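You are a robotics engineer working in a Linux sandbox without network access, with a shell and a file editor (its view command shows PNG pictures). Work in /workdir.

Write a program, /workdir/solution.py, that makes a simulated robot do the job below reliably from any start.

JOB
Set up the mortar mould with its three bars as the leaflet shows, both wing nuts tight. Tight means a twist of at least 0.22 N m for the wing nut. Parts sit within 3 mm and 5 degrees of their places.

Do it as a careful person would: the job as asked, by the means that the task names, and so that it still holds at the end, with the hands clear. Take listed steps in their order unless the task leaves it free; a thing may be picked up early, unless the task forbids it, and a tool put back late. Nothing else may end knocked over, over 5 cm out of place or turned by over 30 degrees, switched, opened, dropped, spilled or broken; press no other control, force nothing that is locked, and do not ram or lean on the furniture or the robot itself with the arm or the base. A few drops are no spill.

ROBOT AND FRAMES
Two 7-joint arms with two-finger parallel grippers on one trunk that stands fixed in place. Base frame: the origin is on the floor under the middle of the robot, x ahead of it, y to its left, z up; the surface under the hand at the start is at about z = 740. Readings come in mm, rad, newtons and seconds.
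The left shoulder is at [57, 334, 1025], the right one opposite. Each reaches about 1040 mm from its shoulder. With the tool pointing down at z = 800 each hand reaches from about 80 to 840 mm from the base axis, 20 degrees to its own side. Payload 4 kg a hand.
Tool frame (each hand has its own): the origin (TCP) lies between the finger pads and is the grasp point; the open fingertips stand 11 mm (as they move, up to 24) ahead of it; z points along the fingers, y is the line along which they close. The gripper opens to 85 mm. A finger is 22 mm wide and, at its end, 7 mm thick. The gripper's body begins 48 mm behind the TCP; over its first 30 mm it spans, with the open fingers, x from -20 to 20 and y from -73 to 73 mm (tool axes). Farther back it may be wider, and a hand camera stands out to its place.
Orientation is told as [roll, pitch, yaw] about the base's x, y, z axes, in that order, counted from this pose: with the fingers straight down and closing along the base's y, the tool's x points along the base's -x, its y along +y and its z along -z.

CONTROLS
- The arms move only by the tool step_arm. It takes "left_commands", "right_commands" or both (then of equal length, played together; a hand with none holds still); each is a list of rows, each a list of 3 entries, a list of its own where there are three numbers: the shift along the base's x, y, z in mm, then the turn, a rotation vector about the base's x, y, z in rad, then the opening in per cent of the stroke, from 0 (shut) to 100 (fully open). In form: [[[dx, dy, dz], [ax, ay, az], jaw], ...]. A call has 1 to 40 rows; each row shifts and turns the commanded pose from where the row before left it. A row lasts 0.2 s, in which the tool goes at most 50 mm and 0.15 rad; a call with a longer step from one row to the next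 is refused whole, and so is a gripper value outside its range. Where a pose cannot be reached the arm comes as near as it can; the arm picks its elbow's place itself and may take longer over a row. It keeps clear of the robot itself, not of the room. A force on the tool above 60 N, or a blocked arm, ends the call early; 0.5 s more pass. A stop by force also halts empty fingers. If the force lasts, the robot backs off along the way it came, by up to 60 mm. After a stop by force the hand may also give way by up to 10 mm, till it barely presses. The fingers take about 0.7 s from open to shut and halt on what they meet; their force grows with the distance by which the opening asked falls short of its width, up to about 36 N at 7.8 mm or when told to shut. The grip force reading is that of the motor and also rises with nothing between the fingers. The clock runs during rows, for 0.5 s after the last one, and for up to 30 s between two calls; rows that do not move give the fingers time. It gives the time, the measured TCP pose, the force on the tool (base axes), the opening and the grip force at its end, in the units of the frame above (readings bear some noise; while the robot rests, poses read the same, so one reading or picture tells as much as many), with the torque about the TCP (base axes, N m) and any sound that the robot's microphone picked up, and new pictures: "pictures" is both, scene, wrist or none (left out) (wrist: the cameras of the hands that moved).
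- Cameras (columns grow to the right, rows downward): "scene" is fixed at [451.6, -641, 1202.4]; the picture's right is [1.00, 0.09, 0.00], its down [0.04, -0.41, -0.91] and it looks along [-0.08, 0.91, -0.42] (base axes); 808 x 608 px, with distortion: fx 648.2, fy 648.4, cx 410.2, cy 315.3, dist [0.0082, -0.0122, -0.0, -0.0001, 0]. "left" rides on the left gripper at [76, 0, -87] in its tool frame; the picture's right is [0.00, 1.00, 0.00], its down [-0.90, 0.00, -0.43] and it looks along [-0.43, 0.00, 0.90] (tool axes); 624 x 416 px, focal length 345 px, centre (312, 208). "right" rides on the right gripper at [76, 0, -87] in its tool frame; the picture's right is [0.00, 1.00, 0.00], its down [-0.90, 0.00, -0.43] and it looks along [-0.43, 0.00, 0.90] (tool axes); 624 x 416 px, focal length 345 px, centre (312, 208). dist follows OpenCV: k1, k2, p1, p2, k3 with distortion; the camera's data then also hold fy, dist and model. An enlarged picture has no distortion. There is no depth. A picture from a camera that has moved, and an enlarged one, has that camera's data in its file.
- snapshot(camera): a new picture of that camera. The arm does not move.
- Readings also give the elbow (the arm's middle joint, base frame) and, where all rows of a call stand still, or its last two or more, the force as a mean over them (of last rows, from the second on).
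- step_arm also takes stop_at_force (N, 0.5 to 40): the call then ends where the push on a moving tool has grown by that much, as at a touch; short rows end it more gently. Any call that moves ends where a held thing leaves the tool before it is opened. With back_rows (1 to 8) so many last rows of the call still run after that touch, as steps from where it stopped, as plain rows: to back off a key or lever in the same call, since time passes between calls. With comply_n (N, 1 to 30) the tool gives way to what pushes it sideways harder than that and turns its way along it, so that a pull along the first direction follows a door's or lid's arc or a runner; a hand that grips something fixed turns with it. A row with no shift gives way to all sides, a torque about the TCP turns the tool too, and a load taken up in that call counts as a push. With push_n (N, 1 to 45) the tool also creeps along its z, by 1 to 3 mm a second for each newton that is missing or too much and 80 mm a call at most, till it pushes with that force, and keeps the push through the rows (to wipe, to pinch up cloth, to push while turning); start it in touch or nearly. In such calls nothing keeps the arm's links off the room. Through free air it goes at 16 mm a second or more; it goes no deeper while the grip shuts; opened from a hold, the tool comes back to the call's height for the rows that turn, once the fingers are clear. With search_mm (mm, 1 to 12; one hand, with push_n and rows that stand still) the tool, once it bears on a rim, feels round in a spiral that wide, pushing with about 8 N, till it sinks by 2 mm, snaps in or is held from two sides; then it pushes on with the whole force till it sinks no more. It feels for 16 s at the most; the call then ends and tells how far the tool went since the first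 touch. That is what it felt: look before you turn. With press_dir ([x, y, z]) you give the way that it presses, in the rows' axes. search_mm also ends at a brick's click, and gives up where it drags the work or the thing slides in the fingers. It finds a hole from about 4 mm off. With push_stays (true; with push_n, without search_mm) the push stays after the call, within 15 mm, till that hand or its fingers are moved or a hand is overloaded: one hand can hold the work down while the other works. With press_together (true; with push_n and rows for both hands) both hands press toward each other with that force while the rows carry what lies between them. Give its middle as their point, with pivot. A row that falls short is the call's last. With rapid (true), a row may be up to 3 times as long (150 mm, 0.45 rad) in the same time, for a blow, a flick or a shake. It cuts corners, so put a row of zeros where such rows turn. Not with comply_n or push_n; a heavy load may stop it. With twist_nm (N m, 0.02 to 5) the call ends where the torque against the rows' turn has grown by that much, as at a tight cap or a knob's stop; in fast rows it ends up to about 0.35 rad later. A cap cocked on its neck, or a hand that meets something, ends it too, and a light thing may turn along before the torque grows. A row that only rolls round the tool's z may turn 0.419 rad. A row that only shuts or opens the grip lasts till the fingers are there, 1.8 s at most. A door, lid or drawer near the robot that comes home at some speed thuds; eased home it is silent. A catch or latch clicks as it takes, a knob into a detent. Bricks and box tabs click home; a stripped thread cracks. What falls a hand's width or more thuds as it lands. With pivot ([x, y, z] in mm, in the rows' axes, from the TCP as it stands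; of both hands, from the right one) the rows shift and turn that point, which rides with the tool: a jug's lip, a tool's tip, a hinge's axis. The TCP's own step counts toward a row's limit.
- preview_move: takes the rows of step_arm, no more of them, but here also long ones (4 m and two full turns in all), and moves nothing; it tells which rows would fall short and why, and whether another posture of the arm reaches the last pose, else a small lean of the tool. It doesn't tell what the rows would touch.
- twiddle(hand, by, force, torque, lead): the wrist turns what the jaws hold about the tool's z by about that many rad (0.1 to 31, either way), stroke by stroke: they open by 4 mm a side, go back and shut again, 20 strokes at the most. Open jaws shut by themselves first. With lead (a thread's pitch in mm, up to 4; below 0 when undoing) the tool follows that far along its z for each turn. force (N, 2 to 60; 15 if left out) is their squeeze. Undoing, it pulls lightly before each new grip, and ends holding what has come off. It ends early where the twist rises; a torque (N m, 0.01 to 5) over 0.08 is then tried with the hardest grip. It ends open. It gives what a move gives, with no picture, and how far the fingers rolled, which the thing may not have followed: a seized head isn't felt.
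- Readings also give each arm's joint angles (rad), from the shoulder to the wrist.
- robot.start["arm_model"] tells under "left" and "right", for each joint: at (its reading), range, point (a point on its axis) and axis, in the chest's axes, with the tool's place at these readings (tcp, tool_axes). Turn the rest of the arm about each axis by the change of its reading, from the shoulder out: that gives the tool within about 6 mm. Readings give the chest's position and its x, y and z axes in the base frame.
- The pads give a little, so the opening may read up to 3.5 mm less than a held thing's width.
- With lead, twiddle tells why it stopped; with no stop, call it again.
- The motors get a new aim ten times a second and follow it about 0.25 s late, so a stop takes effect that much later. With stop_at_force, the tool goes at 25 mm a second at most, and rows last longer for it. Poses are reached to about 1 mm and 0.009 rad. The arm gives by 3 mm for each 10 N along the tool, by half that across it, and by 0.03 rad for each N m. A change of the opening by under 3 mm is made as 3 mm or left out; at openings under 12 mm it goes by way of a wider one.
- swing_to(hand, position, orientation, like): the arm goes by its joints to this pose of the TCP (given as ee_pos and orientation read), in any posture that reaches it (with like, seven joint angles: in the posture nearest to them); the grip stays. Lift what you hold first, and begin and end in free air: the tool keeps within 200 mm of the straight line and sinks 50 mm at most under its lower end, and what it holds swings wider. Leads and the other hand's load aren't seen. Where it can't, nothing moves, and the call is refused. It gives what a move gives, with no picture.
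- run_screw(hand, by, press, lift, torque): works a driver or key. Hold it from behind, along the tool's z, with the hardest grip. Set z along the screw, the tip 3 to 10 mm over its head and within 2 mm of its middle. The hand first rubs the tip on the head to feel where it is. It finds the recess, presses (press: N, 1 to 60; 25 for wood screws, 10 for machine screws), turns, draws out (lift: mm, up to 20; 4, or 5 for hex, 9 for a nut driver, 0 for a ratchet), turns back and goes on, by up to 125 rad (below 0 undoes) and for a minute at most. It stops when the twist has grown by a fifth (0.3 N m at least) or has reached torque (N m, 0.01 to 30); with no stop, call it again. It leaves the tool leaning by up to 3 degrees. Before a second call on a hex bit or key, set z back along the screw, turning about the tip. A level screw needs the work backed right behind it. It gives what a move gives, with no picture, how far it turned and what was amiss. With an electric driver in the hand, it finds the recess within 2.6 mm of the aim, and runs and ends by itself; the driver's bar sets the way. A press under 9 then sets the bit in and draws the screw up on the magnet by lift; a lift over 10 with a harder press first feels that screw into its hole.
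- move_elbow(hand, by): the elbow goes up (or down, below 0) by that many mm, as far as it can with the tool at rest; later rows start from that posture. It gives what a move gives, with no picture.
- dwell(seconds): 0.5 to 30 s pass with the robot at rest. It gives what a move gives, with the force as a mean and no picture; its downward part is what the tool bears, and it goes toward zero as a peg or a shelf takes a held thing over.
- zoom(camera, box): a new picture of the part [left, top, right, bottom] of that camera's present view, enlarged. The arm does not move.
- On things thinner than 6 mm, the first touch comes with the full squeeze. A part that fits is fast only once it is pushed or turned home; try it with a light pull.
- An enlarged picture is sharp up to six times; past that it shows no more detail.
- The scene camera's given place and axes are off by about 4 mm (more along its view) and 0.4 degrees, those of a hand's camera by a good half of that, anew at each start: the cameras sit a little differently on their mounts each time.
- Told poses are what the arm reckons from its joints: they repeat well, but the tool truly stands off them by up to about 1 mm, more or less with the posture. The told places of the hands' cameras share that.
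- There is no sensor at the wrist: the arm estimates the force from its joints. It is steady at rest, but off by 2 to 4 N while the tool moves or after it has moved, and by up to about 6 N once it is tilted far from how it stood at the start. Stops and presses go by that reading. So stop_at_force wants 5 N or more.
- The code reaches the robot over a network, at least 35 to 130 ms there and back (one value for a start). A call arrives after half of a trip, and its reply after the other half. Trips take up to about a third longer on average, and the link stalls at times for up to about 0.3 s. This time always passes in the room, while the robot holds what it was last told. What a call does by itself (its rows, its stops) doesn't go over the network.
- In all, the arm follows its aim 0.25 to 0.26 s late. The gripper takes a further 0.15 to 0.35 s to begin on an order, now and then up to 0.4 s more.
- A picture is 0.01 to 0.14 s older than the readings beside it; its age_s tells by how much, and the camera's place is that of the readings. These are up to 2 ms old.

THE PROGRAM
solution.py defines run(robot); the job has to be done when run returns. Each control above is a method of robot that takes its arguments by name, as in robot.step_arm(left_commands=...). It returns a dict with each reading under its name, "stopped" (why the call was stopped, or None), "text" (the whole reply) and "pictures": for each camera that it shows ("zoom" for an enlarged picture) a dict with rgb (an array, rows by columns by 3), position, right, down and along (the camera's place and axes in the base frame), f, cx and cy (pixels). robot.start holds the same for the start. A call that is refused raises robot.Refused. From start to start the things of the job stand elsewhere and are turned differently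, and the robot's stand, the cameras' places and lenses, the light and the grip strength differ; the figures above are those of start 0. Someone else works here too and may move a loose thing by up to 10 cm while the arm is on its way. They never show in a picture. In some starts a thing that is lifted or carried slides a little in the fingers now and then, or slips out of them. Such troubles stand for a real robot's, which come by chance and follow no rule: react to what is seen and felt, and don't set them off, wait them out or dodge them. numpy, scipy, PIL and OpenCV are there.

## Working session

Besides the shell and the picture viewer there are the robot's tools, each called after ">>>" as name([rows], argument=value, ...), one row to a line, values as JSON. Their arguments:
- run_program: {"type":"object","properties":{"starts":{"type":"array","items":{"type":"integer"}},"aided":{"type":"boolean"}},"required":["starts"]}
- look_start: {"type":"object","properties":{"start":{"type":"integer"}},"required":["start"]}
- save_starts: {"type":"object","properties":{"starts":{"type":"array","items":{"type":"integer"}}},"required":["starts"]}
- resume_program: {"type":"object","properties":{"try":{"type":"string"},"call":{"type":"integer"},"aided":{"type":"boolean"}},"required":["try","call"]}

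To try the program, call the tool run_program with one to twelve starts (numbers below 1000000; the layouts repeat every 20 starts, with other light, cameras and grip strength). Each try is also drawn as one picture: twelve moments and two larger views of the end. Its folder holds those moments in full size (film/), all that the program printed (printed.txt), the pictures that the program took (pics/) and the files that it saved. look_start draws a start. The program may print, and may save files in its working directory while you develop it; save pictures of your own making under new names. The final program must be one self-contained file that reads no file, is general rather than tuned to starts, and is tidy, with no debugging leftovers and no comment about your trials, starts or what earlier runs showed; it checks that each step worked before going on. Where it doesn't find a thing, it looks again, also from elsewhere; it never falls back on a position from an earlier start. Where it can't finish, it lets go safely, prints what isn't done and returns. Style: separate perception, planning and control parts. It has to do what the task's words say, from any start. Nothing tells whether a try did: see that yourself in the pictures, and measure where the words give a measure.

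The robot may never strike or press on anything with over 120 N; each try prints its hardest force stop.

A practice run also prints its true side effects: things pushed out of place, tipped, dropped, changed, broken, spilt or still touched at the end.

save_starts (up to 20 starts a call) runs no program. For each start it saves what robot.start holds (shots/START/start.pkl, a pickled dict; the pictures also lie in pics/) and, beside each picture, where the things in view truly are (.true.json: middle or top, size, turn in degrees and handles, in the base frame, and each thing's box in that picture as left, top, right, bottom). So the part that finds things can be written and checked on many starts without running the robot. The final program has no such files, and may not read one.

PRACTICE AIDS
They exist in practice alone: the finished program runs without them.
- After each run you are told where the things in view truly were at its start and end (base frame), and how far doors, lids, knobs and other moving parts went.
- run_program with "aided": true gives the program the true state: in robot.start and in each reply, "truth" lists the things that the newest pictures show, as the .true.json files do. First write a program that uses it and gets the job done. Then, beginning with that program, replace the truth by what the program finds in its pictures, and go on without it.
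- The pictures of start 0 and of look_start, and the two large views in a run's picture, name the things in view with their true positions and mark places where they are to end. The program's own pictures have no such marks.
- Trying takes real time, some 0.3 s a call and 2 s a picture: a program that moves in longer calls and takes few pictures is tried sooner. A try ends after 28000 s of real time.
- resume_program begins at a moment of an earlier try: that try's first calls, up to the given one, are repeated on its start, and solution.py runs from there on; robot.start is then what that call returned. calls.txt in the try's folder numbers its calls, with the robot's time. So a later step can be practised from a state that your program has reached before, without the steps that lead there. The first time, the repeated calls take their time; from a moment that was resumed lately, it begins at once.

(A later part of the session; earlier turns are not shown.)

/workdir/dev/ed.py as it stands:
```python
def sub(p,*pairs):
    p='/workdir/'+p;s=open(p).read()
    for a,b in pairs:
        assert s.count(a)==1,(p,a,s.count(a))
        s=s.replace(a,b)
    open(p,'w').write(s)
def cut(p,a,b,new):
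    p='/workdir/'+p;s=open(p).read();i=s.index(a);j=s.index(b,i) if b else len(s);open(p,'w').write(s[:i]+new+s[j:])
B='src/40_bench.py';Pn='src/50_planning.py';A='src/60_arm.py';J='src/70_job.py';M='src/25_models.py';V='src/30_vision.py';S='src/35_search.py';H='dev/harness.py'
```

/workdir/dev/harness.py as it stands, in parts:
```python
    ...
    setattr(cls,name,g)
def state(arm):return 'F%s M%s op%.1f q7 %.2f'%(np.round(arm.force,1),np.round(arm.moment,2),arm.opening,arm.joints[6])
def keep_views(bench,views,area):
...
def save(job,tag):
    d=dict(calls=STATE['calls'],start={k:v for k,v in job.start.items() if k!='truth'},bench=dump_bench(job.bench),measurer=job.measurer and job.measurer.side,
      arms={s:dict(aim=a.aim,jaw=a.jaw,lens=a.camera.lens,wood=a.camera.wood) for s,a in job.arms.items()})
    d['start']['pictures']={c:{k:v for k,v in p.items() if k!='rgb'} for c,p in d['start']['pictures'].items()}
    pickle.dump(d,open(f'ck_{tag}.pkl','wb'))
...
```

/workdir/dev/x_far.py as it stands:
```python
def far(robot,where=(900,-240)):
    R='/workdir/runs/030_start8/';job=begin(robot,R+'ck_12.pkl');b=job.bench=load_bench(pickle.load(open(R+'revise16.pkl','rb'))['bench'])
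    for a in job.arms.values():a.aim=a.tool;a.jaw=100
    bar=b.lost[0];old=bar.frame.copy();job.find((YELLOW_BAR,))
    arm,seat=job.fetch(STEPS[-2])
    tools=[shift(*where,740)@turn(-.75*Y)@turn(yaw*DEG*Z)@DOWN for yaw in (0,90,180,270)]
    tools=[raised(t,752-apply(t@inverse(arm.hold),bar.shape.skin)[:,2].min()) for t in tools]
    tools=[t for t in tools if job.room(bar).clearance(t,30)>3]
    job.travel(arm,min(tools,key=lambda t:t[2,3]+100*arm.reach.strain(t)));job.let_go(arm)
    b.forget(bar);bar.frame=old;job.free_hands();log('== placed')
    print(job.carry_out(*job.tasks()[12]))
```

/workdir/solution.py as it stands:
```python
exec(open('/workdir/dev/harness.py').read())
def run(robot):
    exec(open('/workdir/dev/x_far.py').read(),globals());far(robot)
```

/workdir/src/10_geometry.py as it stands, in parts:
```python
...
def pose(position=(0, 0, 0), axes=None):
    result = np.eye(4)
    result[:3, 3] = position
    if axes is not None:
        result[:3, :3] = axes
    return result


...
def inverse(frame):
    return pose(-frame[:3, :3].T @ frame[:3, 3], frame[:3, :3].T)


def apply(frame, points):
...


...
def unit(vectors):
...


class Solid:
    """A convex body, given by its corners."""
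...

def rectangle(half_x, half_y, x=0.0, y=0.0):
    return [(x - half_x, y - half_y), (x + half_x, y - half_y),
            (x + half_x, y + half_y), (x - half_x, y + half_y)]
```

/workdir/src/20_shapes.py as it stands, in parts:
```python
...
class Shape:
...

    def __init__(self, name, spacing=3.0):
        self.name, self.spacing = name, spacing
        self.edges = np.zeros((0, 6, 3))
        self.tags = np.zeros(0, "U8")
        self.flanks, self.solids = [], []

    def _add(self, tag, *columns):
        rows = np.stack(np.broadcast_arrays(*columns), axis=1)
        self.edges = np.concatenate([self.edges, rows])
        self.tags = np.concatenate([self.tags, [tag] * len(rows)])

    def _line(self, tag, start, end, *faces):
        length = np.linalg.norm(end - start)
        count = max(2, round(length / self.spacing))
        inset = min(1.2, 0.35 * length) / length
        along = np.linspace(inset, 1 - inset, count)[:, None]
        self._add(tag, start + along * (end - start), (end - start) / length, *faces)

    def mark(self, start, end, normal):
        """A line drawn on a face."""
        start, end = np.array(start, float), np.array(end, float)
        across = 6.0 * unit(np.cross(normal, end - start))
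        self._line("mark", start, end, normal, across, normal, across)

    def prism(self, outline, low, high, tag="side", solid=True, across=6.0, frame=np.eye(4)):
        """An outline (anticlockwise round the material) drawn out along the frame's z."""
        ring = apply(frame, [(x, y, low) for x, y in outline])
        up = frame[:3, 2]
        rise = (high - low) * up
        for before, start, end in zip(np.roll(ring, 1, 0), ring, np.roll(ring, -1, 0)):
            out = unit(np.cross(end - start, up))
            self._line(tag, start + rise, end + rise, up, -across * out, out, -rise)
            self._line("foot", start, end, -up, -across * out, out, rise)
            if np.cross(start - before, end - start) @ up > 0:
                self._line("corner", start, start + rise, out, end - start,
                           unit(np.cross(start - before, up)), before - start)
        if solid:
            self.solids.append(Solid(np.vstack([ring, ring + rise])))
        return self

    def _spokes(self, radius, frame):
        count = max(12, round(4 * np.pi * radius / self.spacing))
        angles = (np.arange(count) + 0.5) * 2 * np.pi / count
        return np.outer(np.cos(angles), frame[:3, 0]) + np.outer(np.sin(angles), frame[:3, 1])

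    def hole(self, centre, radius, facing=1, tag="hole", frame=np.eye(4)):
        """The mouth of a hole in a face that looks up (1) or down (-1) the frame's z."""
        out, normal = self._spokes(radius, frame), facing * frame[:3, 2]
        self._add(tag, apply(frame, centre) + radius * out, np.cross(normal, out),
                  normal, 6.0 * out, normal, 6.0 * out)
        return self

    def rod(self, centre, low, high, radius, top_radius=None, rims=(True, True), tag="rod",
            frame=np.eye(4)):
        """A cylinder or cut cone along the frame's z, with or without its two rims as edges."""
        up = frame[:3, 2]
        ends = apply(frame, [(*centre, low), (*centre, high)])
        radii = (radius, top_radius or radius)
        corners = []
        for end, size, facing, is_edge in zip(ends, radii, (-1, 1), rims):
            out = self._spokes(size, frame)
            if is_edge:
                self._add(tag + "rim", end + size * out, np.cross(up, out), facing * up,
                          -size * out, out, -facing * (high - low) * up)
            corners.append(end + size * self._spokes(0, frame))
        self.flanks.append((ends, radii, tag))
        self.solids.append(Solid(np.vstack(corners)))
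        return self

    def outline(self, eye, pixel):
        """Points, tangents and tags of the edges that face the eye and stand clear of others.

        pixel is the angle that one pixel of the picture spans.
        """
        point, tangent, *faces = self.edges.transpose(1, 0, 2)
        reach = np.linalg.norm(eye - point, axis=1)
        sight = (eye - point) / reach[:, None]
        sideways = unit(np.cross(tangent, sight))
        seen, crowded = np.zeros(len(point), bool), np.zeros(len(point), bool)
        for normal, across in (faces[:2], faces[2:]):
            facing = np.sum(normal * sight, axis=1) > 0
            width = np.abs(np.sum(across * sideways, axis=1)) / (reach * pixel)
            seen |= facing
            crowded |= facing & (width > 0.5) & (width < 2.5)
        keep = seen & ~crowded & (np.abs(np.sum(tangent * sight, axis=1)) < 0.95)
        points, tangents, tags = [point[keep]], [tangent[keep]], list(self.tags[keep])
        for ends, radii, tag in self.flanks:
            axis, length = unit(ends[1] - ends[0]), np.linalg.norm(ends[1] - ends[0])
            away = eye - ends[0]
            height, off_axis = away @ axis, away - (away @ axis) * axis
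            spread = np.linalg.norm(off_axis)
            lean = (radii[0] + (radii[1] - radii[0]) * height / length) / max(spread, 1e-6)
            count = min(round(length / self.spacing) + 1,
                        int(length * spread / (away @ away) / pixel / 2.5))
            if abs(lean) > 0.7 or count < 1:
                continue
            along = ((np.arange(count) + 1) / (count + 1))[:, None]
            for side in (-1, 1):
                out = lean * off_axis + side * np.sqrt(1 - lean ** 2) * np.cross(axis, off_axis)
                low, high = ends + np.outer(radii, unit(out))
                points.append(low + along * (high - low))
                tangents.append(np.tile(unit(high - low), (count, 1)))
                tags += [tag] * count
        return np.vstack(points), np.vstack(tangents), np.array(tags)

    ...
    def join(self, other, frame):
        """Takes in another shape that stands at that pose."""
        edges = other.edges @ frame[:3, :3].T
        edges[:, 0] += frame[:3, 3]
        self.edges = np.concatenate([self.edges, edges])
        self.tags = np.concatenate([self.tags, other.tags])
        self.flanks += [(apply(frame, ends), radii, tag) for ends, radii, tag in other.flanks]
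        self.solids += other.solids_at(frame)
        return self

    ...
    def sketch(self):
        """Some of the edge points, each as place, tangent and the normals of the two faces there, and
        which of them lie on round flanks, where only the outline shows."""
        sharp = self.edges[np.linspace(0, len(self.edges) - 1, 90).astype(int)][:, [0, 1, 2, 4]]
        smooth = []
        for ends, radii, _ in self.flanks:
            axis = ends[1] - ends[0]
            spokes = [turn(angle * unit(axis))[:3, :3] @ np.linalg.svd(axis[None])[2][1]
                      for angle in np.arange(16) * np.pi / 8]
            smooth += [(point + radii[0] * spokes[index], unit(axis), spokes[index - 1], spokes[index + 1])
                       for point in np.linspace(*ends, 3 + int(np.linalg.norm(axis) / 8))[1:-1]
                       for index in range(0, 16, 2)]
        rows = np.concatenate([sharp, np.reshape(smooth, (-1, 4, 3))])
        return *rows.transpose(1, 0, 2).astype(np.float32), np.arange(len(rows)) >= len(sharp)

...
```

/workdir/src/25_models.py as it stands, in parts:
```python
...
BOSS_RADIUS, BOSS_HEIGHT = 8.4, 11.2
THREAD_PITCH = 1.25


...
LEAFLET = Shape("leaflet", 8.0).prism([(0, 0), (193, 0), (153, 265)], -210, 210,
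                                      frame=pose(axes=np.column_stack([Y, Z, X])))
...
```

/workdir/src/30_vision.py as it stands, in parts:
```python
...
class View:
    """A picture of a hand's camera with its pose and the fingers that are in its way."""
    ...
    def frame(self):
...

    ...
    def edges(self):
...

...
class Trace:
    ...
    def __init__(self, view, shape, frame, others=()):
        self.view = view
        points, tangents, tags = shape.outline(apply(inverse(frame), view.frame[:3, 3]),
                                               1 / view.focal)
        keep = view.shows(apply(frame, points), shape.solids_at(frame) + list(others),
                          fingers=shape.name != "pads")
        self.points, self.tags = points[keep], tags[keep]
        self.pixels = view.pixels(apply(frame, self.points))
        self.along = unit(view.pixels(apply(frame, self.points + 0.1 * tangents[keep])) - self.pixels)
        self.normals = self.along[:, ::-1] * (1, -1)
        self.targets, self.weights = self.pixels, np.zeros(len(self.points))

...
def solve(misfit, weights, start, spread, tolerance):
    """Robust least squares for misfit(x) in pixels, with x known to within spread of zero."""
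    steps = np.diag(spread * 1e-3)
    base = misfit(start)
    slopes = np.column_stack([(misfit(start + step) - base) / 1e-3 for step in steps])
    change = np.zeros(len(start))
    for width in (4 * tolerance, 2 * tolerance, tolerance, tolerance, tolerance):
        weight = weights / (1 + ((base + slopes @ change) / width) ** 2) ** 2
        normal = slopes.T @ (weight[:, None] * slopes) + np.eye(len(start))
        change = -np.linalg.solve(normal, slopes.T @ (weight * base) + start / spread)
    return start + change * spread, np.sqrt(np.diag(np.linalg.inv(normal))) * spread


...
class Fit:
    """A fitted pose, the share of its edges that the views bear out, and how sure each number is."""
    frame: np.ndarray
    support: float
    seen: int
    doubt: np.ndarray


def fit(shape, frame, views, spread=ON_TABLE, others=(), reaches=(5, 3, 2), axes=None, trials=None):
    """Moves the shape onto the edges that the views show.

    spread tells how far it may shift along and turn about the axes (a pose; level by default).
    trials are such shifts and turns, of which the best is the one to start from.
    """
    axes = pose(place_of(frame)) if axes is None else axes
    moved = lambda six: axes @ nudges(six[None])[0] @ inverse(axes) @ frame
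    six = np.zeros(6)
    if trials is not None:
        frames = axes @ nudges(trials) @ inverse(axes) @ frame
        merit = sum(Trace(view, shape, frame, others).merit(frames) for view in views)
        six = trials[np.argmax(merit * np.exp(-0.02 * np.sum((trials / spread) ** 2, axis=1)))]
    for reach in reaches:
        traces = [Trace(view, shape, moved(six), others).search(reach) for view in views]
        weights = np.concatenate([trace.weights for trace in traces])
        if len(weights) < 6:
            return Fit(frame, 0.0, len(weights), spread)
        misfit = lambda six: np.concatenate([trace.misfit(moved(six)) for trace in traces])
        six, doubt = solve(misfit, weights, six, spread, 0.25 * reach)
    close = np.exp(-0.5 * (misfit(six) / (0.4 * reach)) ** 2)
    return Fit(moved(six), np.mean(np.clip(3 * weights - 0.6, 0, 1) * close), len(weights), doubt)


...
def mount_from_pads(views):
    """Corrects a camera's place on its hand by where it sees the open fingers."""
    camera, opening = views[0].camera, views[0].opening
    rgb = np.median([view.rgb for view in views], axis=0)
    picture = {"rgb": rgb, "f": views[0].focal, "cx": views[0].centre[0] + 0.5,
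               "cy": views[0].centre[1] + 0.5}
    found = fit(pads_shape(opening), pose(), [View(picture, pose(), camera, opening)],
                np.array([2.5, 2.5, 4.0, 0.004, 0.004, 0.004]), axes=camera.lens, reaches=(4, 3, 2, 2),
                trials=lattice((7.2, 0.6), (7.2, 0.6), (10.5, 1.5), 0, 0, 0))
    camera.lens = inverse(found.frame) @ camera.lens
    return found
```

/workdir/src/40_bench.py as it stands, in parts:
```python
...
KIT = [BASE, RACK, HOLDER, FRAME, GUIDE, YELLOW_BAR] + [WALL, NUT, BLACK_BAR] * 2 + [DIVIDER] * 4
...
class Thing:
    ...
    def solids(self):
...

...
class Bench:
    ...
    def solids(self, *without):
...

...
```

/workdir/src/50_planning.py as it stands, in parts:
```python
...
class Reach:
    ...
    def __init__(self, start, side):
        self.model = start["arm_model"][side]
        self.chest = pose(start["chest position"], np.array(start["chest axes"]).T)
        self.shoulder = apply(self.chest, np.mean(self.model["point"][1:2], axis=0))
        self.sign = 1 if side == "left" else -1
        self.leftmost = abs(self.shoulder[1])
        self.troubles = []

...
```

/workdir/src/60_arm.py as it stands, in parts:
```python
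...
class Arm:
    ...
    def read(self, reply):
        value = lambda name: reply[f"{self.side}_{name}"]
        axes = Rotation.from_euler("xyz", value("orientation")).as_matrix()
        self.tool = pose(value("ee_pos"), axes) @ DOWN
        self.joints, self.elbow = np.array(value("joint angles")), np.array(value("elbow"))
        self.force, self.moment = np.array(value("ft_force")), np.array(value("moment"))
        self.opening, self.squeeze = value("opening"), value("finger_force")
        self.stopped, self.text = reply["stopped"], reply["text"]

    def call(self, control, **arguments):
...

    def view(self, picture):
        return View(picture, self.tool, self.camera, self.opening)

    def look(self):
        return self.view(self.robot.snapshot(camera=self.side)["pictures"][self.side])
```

```bash
cd /workdir && cat > /tmp/e.py <<'E'
exec(open('/workdir/dev/ed.py').read())
import re
Sh='src/20_shapes.py'
sub(Sh,('''        self.tags = np.zeros(0, "U8")
''',''),('def _add(self, tag, *columns):','def _add(self, *columns):'),
('''        self.tags = np.concatenate([self.tags, [tag] * len(rows)])
''',''),('def _line(self, tag, start','def _line(self, start'),('self._add(tag, start + along','self._add(start + along'),
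('self._line("mark", start','self._line(start'),
('def prism(self, outline, low, high, tag="side", solid=True, across=6.0, frame=np.eye(4)):','def prism(self, outline, low, high, solid=True, frame=np.eye(4)):'),
('self._line(tag, start + rise, end + rise, up, -across * out','self._line(start + rise, end + rise, up, -self.FACE * out'),
('self._line("foot", start, end, -up, -across * out','self._line(start, end, -up, -self.FACE * out'),
('''self._line("corner", start, start + rise, out, end - start,
                           unit(np.cross(start - before, up)), before - start)''','''self._line(start, start + rise, out, end - start, unit(np.cross(start - before, up)), before - start)'''),
('across = 6.0 * unit(np.cross(normal','across = self.FACE * unit(np.cross(normal'),
('''    def __init__(self, name, spacing=3.0):''','''    FACE = 6.0  # The width that is taken for a face where it is not known.

    def __init__(self, name, spacing=3.0):'''),
('def hole(self, centre, radius, facing=1, tag="hole", frame=np.eye(4)):','def hole(self, centre, radius, facing=1):'),
('''        """The mouth of a hole in a face that looks up (1) or down (-1) the frame's z."""
        out, normal = self._spokes(radius, frame), facing * frame[:3, 2]
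        self._add(tag, apply(frame, centre) + radius * out, np.cross(normal, out),
                  normal, 6.0 * out, normal, 6.0 * out)
''','''        """The mouth of a hole in a face that looks up (1) or down (-1)."""
        out, normal = self._spokes(radius), facing * Z
        self._add(centre + radius * out, np.cross(normal, out), normal, self.FACE * out, normal, self.FACE * out)
'''),
('''    def _spokes(self, radius, frame):''','''    def _spokes(self, radius):'''),
('np.outer(np.cos(angles), frame[:3, 0]) + np.outer(np.sin(angles), frame[:3, 1])','np.outer(np.cos(angles), X) + np.outer(np.sin(angles), Y)'))
cut(Sh,'    def rod(','    def outline(','''    def rod(self, centre, low, high, radius, top_radius=None, rims=(True, True)):
        """An upright cylinder or cut cone, with or without its two rims as edges."""
        ends, radii = np.array([(*centre, low), (*centre, high)], float), (radius, top_radius or radius)
        corners = []
        for end, size, facing, is_edge in zip(ends, radii, (-1, 1), rims):
            out = self._spokes(size)
            if is_edge:
                self._add(end + size * out, np.cross(Z, out), facing * Z, -size * out, out, facing * (low - high) * Z)
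            corners.append(end + size * self._spokes(0))
        self.flanks.append((ends, radii))
        self.solids.append(Solid(np.vstack(corners)))
        return self

''')
sub(Sh,('Points, tangents and tags of','Points and tangents of'),
('points, tangents, tags = [point[keep]], [tangent[keep]], list(self.tags[keep])','points, tangents = [point[keep]], [tangent[keep]]'),
('for ends, radii, tag in self.flanks:','for ends, radii in self.flanks:'),
('''                tags += [tag] * count
''',''),(', np.vstack(tangents), np.array(tags)',', np.vstack(tangents)'),
('''        self.tags = np.concatenate([self.tags, other.tags])
''',''),('(apply(frame, ends), radii, tag) for ends, radii, tag in','(apply(frame, ends), radii) for ends, radii in'))
p='/workdir/'+Sh;s=open(p).read().replace('for ends, radii, _ in','for ends, radii in');open(p,'w').write(s)
p='/workdir/'+M;s=re.sub(r', tag="\w+"','',open(p).read());open(p,'w').write(s)
sub(V,('''        points, tangents, tags = shape.outline(apply(inverse(frame), view.frame[:3, 3]),
                                               1 / view.focal)
''','''        points, tangents = shape.outline(apply(inverse(frame), view.frame[:3, 3]), 1 / view.focal)
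'''),('self.points, self.tags = points[keep], tags[keep]','self.points = points[keep]'),
('    return start + change * spread, np.sqrt(np.diag(np.linalg.inv(normal))) * spread','    return start + change * spread'),
('''    """A fitted pose, the share of its edges that the views bear out, and how sure each number is."""''','''    """A fitted pose, the share of its edge points that the views bear out, and how many are in sight."""'''),
('''    doubt: np.ndarray
''',''),('Fit(frame, 0.0, len(weights), spread)','Fit(frame, 0.0, len(weights))'),('six, doubt = solve','six = solve'),('len(weights), doubt)','len(weights))'),
('''    camera.lens = inverse(found.frame) @ camera.lens
    return found
''','''    camera.lens = inverse(found.frame) @ camera.lens
'''))
sub('src/10_geometry.py',('''def rectangle(half_x, half_y, x=0.0, y=0.0):
    return [(x - half_x, y - half_y), (x + half_x, y - half_y),
            (x + half_x, y + half_y), (x - half_x, y + half_y)]
''','''def rectangle(half_x, half_y, y=0.0):
    return [(-half_x, y - half_y), (half_x, y - half_y), (half_x, y + half_y), (-half_x, y + half_y)]
'''))
sub(Pn,('np.mean(self.model["point"][1:2], axis=0))','start["arm_model"][side]["point"][1])'),('''        self.model = start["arm_model"][side]
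        self.chest = pose(''','''        chest = pose('''),('apply(self.chest, ','apply(chest, '))
sub(M,('''THREAD_PITCH = 1.25
''',''))
sub(A,('''        self.opening, self.squeeze = value("opening"), value("finger_force")
        self.stopped, self.text = reply["stopped"], reply["text"]
''','''        self.opening, self.stopped, self.text = value("opening"), reply["stopped"], reply["text"]
'''),
('''    def view(self, picture):
        return View(picture, self.tool, self.camera, self.opening)

    def look(self):
        return self.view(self.robot.snapshot(camera=self.side)["pictures"][self.side])
''','''    def look(self):
        picture = self.robot.snapshot(camera=self.side)["pictures"][self.side]
        return View(picture, self.tool, self.camera, self.opening)
'''))
E
cat > /tmp/sig.py <<'E'
import sys,glob,hashlib,numpy as np
for f in sorted(glob.glob(sys.argv[1]+'/[0-8]*.py')):exec(open(f).read())
print([hashlib.md5((np.round(s.edges,6)+0.).tobytes()+(np.round(s.skin,6)+0.).tobytes()).hexdigest()[:6] for s in KIT+[LEAFLET]])
E
python3 /tmp/e.py && python3 /tmp/sig.py src && python3 /tmp/sig.py src_old6 && ./build && python3 - <<'E'
import re,ast,collections
s=open('/workdir/solution.py').read();c=collections.Counter(re.findall(r'[A-Za-z_]\w*',s));t=ast.parse(s);N=set()
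for n in ast.walk(t):
    if isinstance(n,(ast.FunctionDef,ast.ClassDef)):N.add(n.name)
    if isinstance(n,ast.Name) and isinstance(n.ctx,ast.Store):N.add(n.id)
    if isinstance(n,ast.Attribute) and isinstance(n.ctx,ast.Store):N.add(n.attr)
print([n for n in N if c[n]==1]);print([i+1 for i,l in enumerate(s.split('\n')) if len(l)>120]);print(re.findall(r'.*\.force.*|.*\.chest.*|.*\.model.*|.*\.doubt.*',s))
E
```

```text
['6242e8', 'b9ec30', '54eb99', '75a133', '08e4b6', '9f2e63', 'b5811c', 'f7bdf2', '9f2e63', 'b5811c', 'f7bdf2', '9f2e63', '8dc4cd', '8dc4cd', '8dc4cd', '8dc4cd', '40fb89']
['6242e8', 'b9ec30', '54eb99', '75a133', '08e4b6', '9f2e63', 'b5811c', 'f7bdf2', '9f2e63', 'b5811c', 'f7bdf2', '9f2e63', '8dc4cd', '8dc4cd', '8dc4cd', '8dc4cd', '40fb89']
2197 solution.py
['run', 'force']
[]
['        self.force, self.moment = np.array(value("ft_force")), np.array(value("moment"))']
```

```bash
cd /workdir && python3 - <<'E'
exec(open('/workdir/dev/ed.py').read())
sub(A,('''        self.force, self.moment = np.array(value("ft_force")), np.array(value("moment"))
        self.opening, self.stopped, self.text = value("opening"), reply["stopped"], reply["text"]
''','''        self.opening, self.moment = value("opening"), np.array(value("moment"))
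        self.stopped, self.text = reply["stopped"], reply["text"]
'''))
sub(H,("np.round(arm.force,1)","np.round(STATE['last'][arm.side+'_ft_force'],1)"))
E
./build; OMP_NUM_THREADS=1 python3 dev/t_find.py 0/1 029_start18:3 029_start19:10 2>&1 | tail -3
```

```text
2197 solution.py
029_start18:3 divider OK err 0.9 true 0.59 false 0.44 off 138 z 744 t 10
029_start19:10 divider OK err 1.8 true 0.63 false 0.19 off 25 z 744 t 10
```

>>> run_program(starts=[20,21,22,23,24,25])

```text
start 20: the program ran to its end; ended at 1380 s after 655 calls; force stops 0; side effects: none; picture: runs/037_start20/film.png
truly, at the start (base frame, mm): mould base middle [516.0, 250.0, 788.0], turned -84.0 degrees; grooved wall middle [373.0, 548.0, 760.0], turned -71.0 degrees; grooved wall middle [444.0, 570.0, 760.0], turned -94.0 degrees; brass divider middle [323.0, 109.0, 766.0], turned -89.0 degrees; brass divider middle [324.0, 65.0, 766.0], turned -89.0 degrees; brass divider middle [324.0, 21.0, 766.0], turned -89.0 degrees; brass divider middle [325.0, -23.0, 766.0], turned -89.0 degrees; red hopper frame middle [610.0, 574.0, 748.0], turned -88.0 degrees; blue bar guide middle [419.0, 248.0, 746.0], turned -90.0 degrees; black collared bar middle [595.0, -29.0, 788.0], turned -97.0 degrees; yellow collared bar middle [588.0, -83.0, 788.0], turned -97.0 degrees; black collared bar middle [602.0, 26.0, 788.0], turned -97.0 degrees; wing nut middle [391.0, 83.0, 748.0], turned 108.0 degrees; wing nut middle [370.0, -115.0, 748.0], turned -126.0 degrees; divider holder middle [324.0, 43.0, 749.0], turned -89.0 degrees; leaflet middle [825.0, 236.0, 873.0], turned -81.0 degrees
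truly, at the end (base frame, mm): mould base middle [516.0, 250.0, 788.0], turned -84.0 degrees; grooved wall middle [542.0, 253.0, 772.0], turned 95.0 degrees; grooved wall middle [490.0, 248.0, 772.0], turned -84.0 degrees; brass divider middle [509.0, 322.0, 772.0], turned -84.0 degrees; brass divider middle [514.0, 274.0, 772.0], turned -84.0 degrees; brass divider middle [519.0, 226.0, 772.0], turned -84.0 degrees; brass divider middle [523.0, 179.0, 772.0], turned -84.0 degrees; red hopper frame middle [516.0, 250.0, 800.0], turned -85.0 degrees; blue bar guide middle [516.0, 251.0, 814.0], turned -85.0 degrees; black collared bar middle [511.0, 298.0, 804.0], turned -87.0 degrees; yellow collared bar middle [516.0, 250.0, 804.0], turned 38.0 degrees; black collared bar middle [520.0, 203.0, 804.0], turned -84.0 degrees; wing nut middle [506.0, 360.0, 830.0], turned 36.0 degrees; wing nut middle [527.0, 141.0, 830.0], turned -86.0 degrees; steel thumb nut middle [615.0, -405.0, 747.0], turned -90.0 degrees; lifting eye middle [685.0, -410.0, 764.0], turned -90.0 degrees
Setback with a wing nut on its stud: the wing nut is not where it was.
The mould is set up.

start 21: the program ran to its end; ended at 1267 s after 604 calls; force stops 0; side effects: none; picture: runs/037_start21/film.png
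truly, at the start (base frame, mm): mould base middle [537.0, 61.0, 788.0], turned -90.0 degrees; grooved wall middle [449.0, 318.0, 760.0], turned -29.0 degrees; grooved wall middle [337.0, 364.0, 760.0], turned 92.0 degrees; brass divider middle [395.0, -122.0, 766.0], turned -75.0 degrees; brass divider middle [406.0, -165.0, 766.0], turned -75.0 degrees; brass divider middle [418.0, -207.0, 766.0], turned -75.0 degrees; brass divider middle [429.0, -250.0, 766.0], turned -75.0 degrees; red hopper frame middle [609.0, 395.0, 748.0], turned -105.0 degrees; blue bar guide middle [384.0, 98.0, 746.0], turned -104.0 degrees; black collared bar middle [546.0, -182.0, 788.0], turned -60.0 degrees; yellow collared bar middle [573.0, -229.0, 788.0], turned -60.0 degrees; black collared bar middle [518.0, -134.0, 788.0], turned -60.0 degrees; wing nut middle [472.0, -331.0, 748.0], turned -96.0 degrees; wing nut middle [319.0, -84.0, 748.0], turned -120.0 degrees; divider holder middle [412.0, -186.0, 749.0], turned -75.0 degrees; bar holder middle [546.0, -182.0, 756.0], turned -60.0 degrees
truly, at the end (base frame, mm): mould base middle [537.0, 60.0, 788.0], turned -90.0 degrees; grooved wall middle [511.0, 61.0, 772.0], turned -90.0 degrees; grooved wall middle [564.0, 61.0, 772.0], turned 90.0 degrees; brass divider middle [538.0, 37.0, 772.0], turned -90.0 degrees; brass divider middle [538.0, 85.0, 772.0], turned -90.0 degrees; brass divider middle [537.0, 133.0, 772.0], turned 90.0 degrees; red hopper frame middle [538.0, 60.0, 800.0], turned -90.0 degrees; blue bar guide middle [537.0, 60.0, 814.0], turned -90.0 degrees; black collared bar middle [537.0, 12.0, 804.0], turned -90.0 degrees; yellow collared bar middle [537.0, 60.0, 804.0], turned -89.0 degrees;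 black collared bar middle [538.0, 108.0, 804.0], turned -91.0 degrees; wing nut middle [538.0, 170.0, 830.0], turned 28.0 degrees; wing nut middle [537.0, -50.0, 830.0], turned 90.0 degrees; steel thumb nut middle [615.0, -555.0, 747.0], turned -90.0 degrees; lifting eye middle [685.0, -560.0, 764.0], turned -90.0 degrees; divider holder middle [412.0, -186.0, 749.0], turned -75.0 degrees
The mould is set up.

start 22: the program ran to its end; ended at 1304 s after 604 calls; force stops 0; side effects: none; picture: runs/037_start22/film.png
truly, at the start (base frame, mm): mould base middle [501.0, 158.0, 788.0], turned -119.0 degrees; grooved wall middle [318.0, 484.0, 760.0], turned -83.0 degrees; grooved wall middle [389.0, 418.0, 760.0], turned 85.0 degrees; brass divider middle [359.0, -34.0, 766.0], turned -61.0 degrees; brass divider middle [380.0, -73.0, 766.0], turned -61.0 degrees; brass divider middle [401.0, -111.0, 766.0], turned -61.0 degrees; brass divider middle [422.0, -150.0, 766.0], turned -61.0 degrees; red hopper frame middle [486.0, 459.0, 748.0], turned -105.0 degrees; blue bar guide middle [283.0, 174.0, 746.0], turned -74.0 degrees; black collared bar middle [566.0, -136.0, 788.0], turned -86.0 degrees; yellow collared bar middle [570.0, -191.0, 788.0], turned -86.0 degrees; black collared bar middle [562.0, -82.0, 788.0], turned -86.0 degrees; wing nut middle [511.0, -265.0, 748.0], turned 17.0 degrees; wing nut middle [307.0, -226.0, 748.0], turned 109.0 degrees; leaflet middle [728.0, 122.0, 873.0], turned -89.0 degrees; bar holder middle [566.0, -136.0, 756.0], turned -86.0 degrees
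truly, at the end (base frame, mm): mould base middle [501.0, 158.0, 788.0], turned -119.0 degrees; grooved wall middle [524.0, 146.0, 772.0], turned 61.0 degrees; grooved wall middle [478.0, 171.0, 772.0], turned -119.0 degrees; brass divider middle [535.0, 222.0, 772.0], turned -119.0 degrees; brass divider middle [490.0, 137.0, 772.0], turned -119.0 degrees; brass divider middle [513.0, 179.0, 772.0], turned -119.0 degrees; brass divider middle [466.0, 96.0, 772.0], turned -119.0 degrees; red hopper frame middle [501.0, 158.0, 800.0], turned -119.0 degrees; blue bar guide middle [501.0, 158.0, 814.0], turned -119.0 degrees; black collared bar middle [524.0, 200.0, 804.0], turned -117.0 degrees; yellow collared bar middle [501.0, 158.0, 804.0], turned 151.0 degrees; black collared bar middle [478.0, 117.0, 804.0], turned 90.0 degrees; wing nut middle [447.0, 62.0, 830.0], turned 91.0 degrees; wing nut middle [554.0, 254.0, 830.0], turned 4.0 degrees
Setback with a wall on its pins: the left hand has no room.
The mould is set up.

start 23: the program ran to its end; ended at 1741 s after 765 calls; force stops 0; side effects: none; picture: runs/037_start23/film.png
truly, at the start (base frame, mm): mould base middle [500.0, 177.0, 788.0], turned -74.0 degrees; grooved wall middle [388.0, 91.0, 760.0], turned 93.0 degrees; grooved wall middle [634.0, 410.0, 760.0], turned 38.0 degrees; brass divider middle [480.0, -83.0, 766.0], turned -90.0 degrees; brass divider middle [480.0, -127.0, 766.0], turned -90.0 degrees; brass divider middle [481.0, -171.0, 766.0], turned -90.0 degrees; brass divider middle [481.0, -215.0, 766.0], turned -90.0 degrees; red hopper frame middle [659.0, 163.0, 748.0], turned -85.0 degrees; blue bar guide middle [567.0, -241.0, 746.0], turned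 83.0 degrees; black collared bar middle [675.0, -216.0, 788.0], turned -108.0 degrees; yellow collared bar middle [658.0, -268.0, 788.0], turned -108.0 degrees; black collared bar middle [691.0, -164.0, 788.0], turned -108.0 degrees; wing nut middle [828.0, -190.0, 748.0], turned -118.0 degrees; wing nut middle [688.0, -15.0, 748.0], turned -146.0 degrees; divider holder middle [481.0, -149.0, 749.0], turned -90.0 degrees; bar holder middle [675.0, -216.0, 756.0], turned -108.0 degrees
truly, at the end (base frame, mm): mould base middle [501.0, 177.0, 788.0], turned -74.0 degrees; grooved wall middle [525.0, 185.0, 772.0], turned 106.0 degrees; grooved wall middle [476.0, 170.0, 772.0], turned -74.0 degrees; brass divider middle [507.0, 155.0, 772.0], turned -74.0 degrees; brass divider middle [520.0, 108.0, 772.0], turned -74.0 degrees; brass divider middle [494.0, 201.0, 772.0], turned -74.0 degrees; red hopper frame middle [501.0, 178.0, 800.0], turned -74.0 degrees; blue bar guide middle [500.0, 177.0, 814.0], turned -74.0 degrees; black collared bar middle [514.0, 131.0, 804.0], turned -70.0 degrees; wing nut middle [531.0, 72.0, 830.0], turned 107.0 degrees; divider holder middle [480.0, -148.0, 749.0], turned -90.0 degrees
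Setback with a divider in its grooves: the divider stands 16 mm above its seat.
Setback with a wing nut on its stud: the fingers missed the wing nut.
Setback with a wing nut on its stud: the fingers missed the wing nut.
Setback with a wing nut on its stud: the fingers missed the wing nut.
The mould is set up.

start 24: the program ran to its end; ended at 1367 s after 636 calls; force stops 0; side effects: none; picture: runs/037_start24/film.png
truly, at the start (base frame, mm): mould base middle [577.0, 178.0, 788.0], turned -63.0 degrees; grooved wall middle [421.0, 542.0, 760.0], turned 64.0 degrees; grooved wall middle [503.0, 437.0, 760.0], turned -98.0 degrees; brass divider middle [381.0, 30.0, 766.0], turned -87.0 degrees; brass divider middle [383.0, -14.0, 766.0], turned -87.0 degrees; brass divider middle [384.0, -58.0, 766.0], turned -87.0 degrees; brass divider middle [386.0, -102.0, 766.0], turned -87.0 degrees; red hopper frame middle [644.0, 520.0, 748.0], turned -92.0 degrees; blue bar guide middle [437.0, 304.0, 746.0], turned -90.0 degrees; black collared bar middle [674.0, -63.0, 788.0], turned -98.0 degrees; yellow collared bar middle [666.0, -118.0, 788.0], turned -98.0 degrees; black collared bar middle [681.0, -9.0, 788.0], turned -98.0 degrees; wing nut middle [667.0, -228.0, 748.0], turned -25.0 degrees; wing nut middle [531.0, -26.0, 748.0], turned 81.0 degrees; divider holder middle [384.0, -36.0, 749.0], turned -87.0 degrees; bar holder middle [674.0, -63.0, 756.0], turned -98.0 degrees
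truly, at the end (base frame, mm): mould base middle [577.0, 178.0, 788.0], turned -63.0 degrees; grooved wall middle [600.0, 190.0, 772.0], turned 117.0 degrees; grooved wall middle [553.0, 166.0, 772.0], turned -63.0 degrees; brass divider middle [544.0, 242.0, 772.0], turned -63.0 degrees; brass divider middle [566.0, 200.0, 772.0], turned -63.0 degrees; brass divider middle [609.0, 114.0, 772.0], turned -63.0 degrees; brass divider middle [588.0, 157.0, 772.0], turned -63.0 degrees; red hopper frame middle [577.0, 178.0, 800.0], turned -63.0 degrees; blue bar guide middle [576.0, 178.0, 814.0], turned -63.0 degrees; black collared bar middle [554.0, 221.0, 804.0], turned -36.0 degrees; yellow collared bar middle [576.0, 178.0, 804.0], turned -63.0 degrees; black collared bar middle [598.0, 136.0, 804.0], turned -35.0 degrees; wing nut middle [627.0, 80.0, 830.0], turned 103.0 degrees; wing nut middle [527.0, 276.0, 830.0], turned 56.0 degrees; steel thumb nut middle [665.0, -455.0, 747.0], turned -90.0 degrees; lifting eye middle [735.0, -460.0, 764.0], turned -90.0 degrees
The mould is set up.

start 25: the program ran to its end; ended at 1234 s after 578 calls; force stops 0; side effects: none; picture: runs/037_start25/film.png
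truly, at the start (base frame, mm): mould base middle [518.0, 193.0, 788.0], turned 86.0 degrees; grooved wall middle [375.0, 190.0, 760.0], turned -94.0 degrees; grooved wall middle [417.0, 455.0, 760.0], turned -89.0 degrees; brass divider middle [451.0, -1.0, 766.0], turned -89.0 degrees; brass divider middle [452.0, -45.0, 766.0], turned -89.0 degrees; brass divider middle [452.0, -89.0, 766.0], turned -89.0 degrees; brass divider middle [453.0, -133.0, 766.0], turned -89.0 degrees; red hopper frame middle [518.0, 467.0, 748.0], turned 104.0 degrees; blue bar guide middle [317.0, 359.0, 746.0], turned 94.0 degrees; black collared bar middle [545.0, -39.0, 788.0], turned -105.0 degrees; yellow collared bar middle [530.0, -92.0, 788.0], turned -105.0 degrees; black collared bar middle [560.0, 14.0, 788.0], turned -105.0 degrees; wing nut middle [279.0, -218.0, 748.0], turned -94.0 degrees; wing nut middle [370.0, 13.0, 748.0], turned -53.0 degrees; divider holder middle [452.0, -67.0, 749.0], turned -89.0 degrees; bar holder middle [545.0, -39.0, 756.0], turned -105.0 degrees
truly, at the end (base frame, mm): mould base middle [518.0, 193.0, 788.0], turned 86.0 degrees; grooved wall middle [492.0, 195.0, 772.0], turned -95.0 degrees; grooved wall middle [544.0, 191.0, 772.0], turned 86.0 degrees; brass divider middle [524.0, 265.0, 772.0], turned -94.0 degrees; brass divider middle [517.0, 169.0, 772.0], turned -95.0 degrees; brass divider middle [520.0, 217.0, 772.0], turned -95.0 degrees; brass divider middle [513.0, 121.0, 772.0], turned -95.0 degrees; red hopper frame middle [518.0, 193.0, 800.0], turned 86.0 degrees; blue bar guide middle [518.0, 194.0, 814.0], turned 85.0 degrees; black collared bar middle [515.0, 145.0, 804.0], turned -94.0 degrees; yellow collared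 bar middle [518.0, 193.0, 804.0], turned -95.0 degrees; black collared bar middle [522.0, 241.0, 804.0], turned -95.0 degrees; wing nut middle [510.0, 83.0, 830.0], turned 78.0 degrees; wing nut middle [527.0, 303.0, 830.0], turned 34.0 degrees
The mould is set up.
```

```bash
cd /workdir; ls runs/037_start23 runs/037_start23/film; ls runs/037_start23/pics | wc -l; cp solution.py /workdir/good_037.py
```

```text
runs/037_start23:
calls.txt
film
film.png
pics
printed.txt
solution.py

runs/037_start23/film:
00_0s.png
01_43s.png
02_129s.png
03_180s.png
04_261s.png
05_405s.png
06_559s.png
07_897s.png
08_1083s.png
09_1273s.png
10_1571s.png
11_1741s.png
242
```

View /workdir/runs/037_start23/film.png

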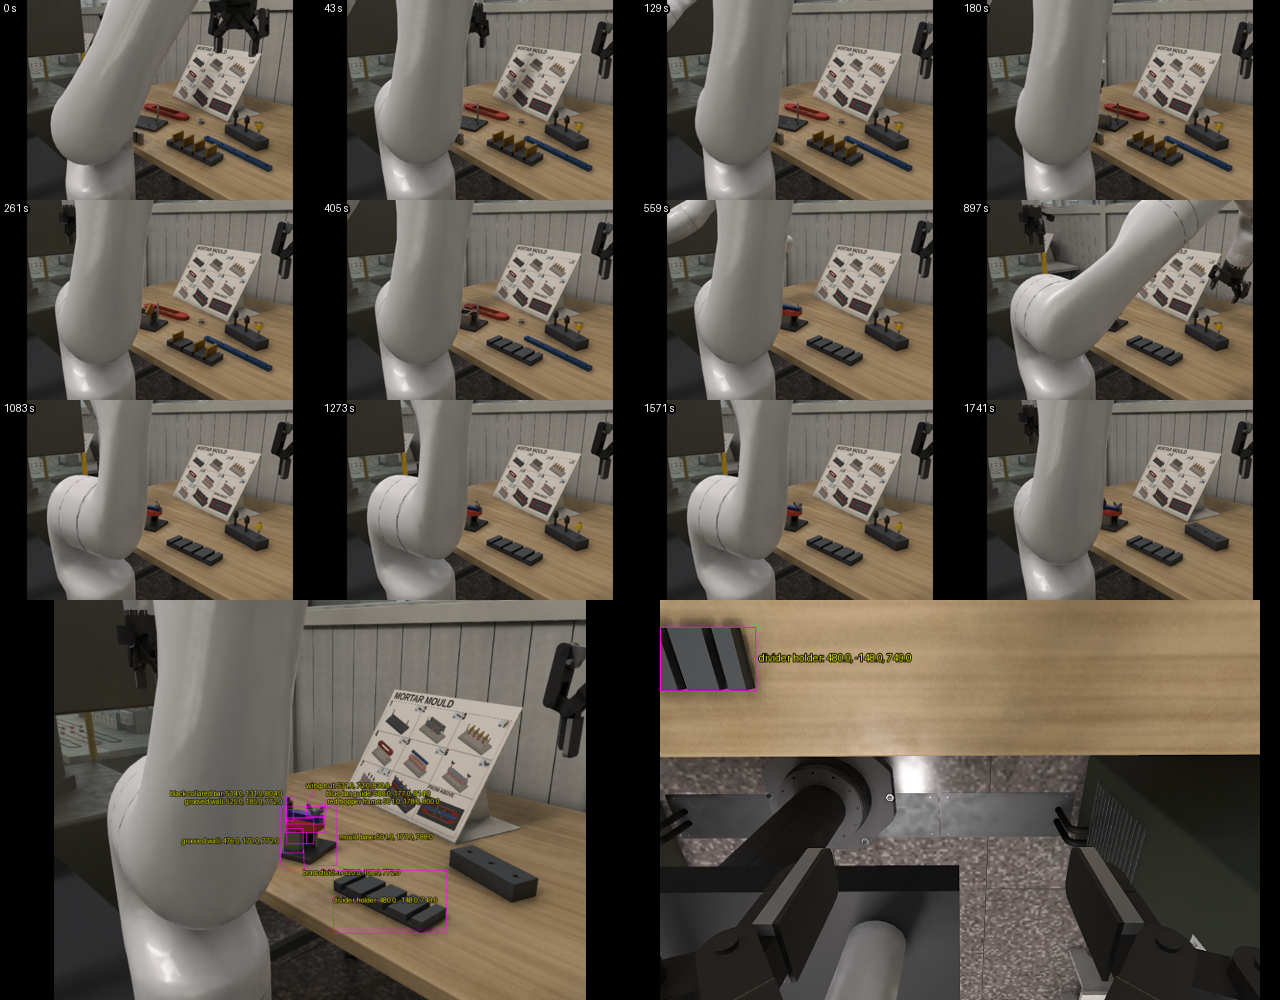

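```bash
cd /workdir; ls; diff solution.py good_037.py && echo same; ls runs/037_start23 runs/037_start23/pics | tail -20; ls runs/037_start21/pics | tail
```

```text
build
dev
devsol
good_037.py
lg
pics
runs
shots
solution.py
src
src_old2
src_old3
src_old4
src_old5
src_old6
start0
summ.py
same
782_right.json
782_right.png
784_right.json
784_right.png
790_right.json
790_right.png
794_right.json
794_right.png
801_right.json
801_right.png
805_right.json
805_right.png
807_right.json
807_right.png
813_right.json
813_right.png
815_right.json
815_right.png
821_right.json
821_right.png
636_left.json
636_left.png
638_left.json
638_left.png
645_left.json
645_left.png
648_left.json
648_left.png
656_left.json
656_left.png
```

```bash
cd /workdir; python3 - <<'E'
from PIL import Image
import glob
for r in ('037_start23','037_start21'):
    fs=sorted(glob.glob(f'runs/{r}/pics/*.png'))[-6:]
    print(fs)
    ims=[Image.open(f).convert('RGB').resize((624,416)) for f in fs]
    m=Image.new('RGB',(624*3,416*2))
    for i,im in enumerate(ims): m.paste(im,((i%3)*624,(i//3)*416))
    m.save(f'/tmp/last_{r}.png')
E
cat runs/037_start23/printed.txt; cat runs/037_start22/printed.txt
```

```text
['runs/037_start23/pics/801_right.png', 'runs/037_start23/pics/805_right.png', 'runs/037_start23/pics/807_right.png', 'runs/037_start23/pics/813_right.png', 'runs/037_start23/pics/815_right.png', 'runs/037_start23/pics/821_right.png']
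['runs/037_start21/pics/632_left.png', 'runs/037_start21/pics/636_left.png', 'runs/037_start21/pics/638_left.png', 'runs/037_start21/pics/645_left.png', 'runs/037_start21/pics/648_left.png', 'runs/037_start21/pics/656_left.png']
Setback with a divider in its grooves: the divider stands 16 mm above its seat.
Setback with a wing nut on its stud: the fingers missed the wing nut.
Setback with a wing nut on its stud: the fingers missed the wing nut.
Setback with a wing nut on its stud: the fingers missed the wing nut.
The mould is set up.
Setback with a wall on its pins: the left hand has no room.
The mould is set up.
```

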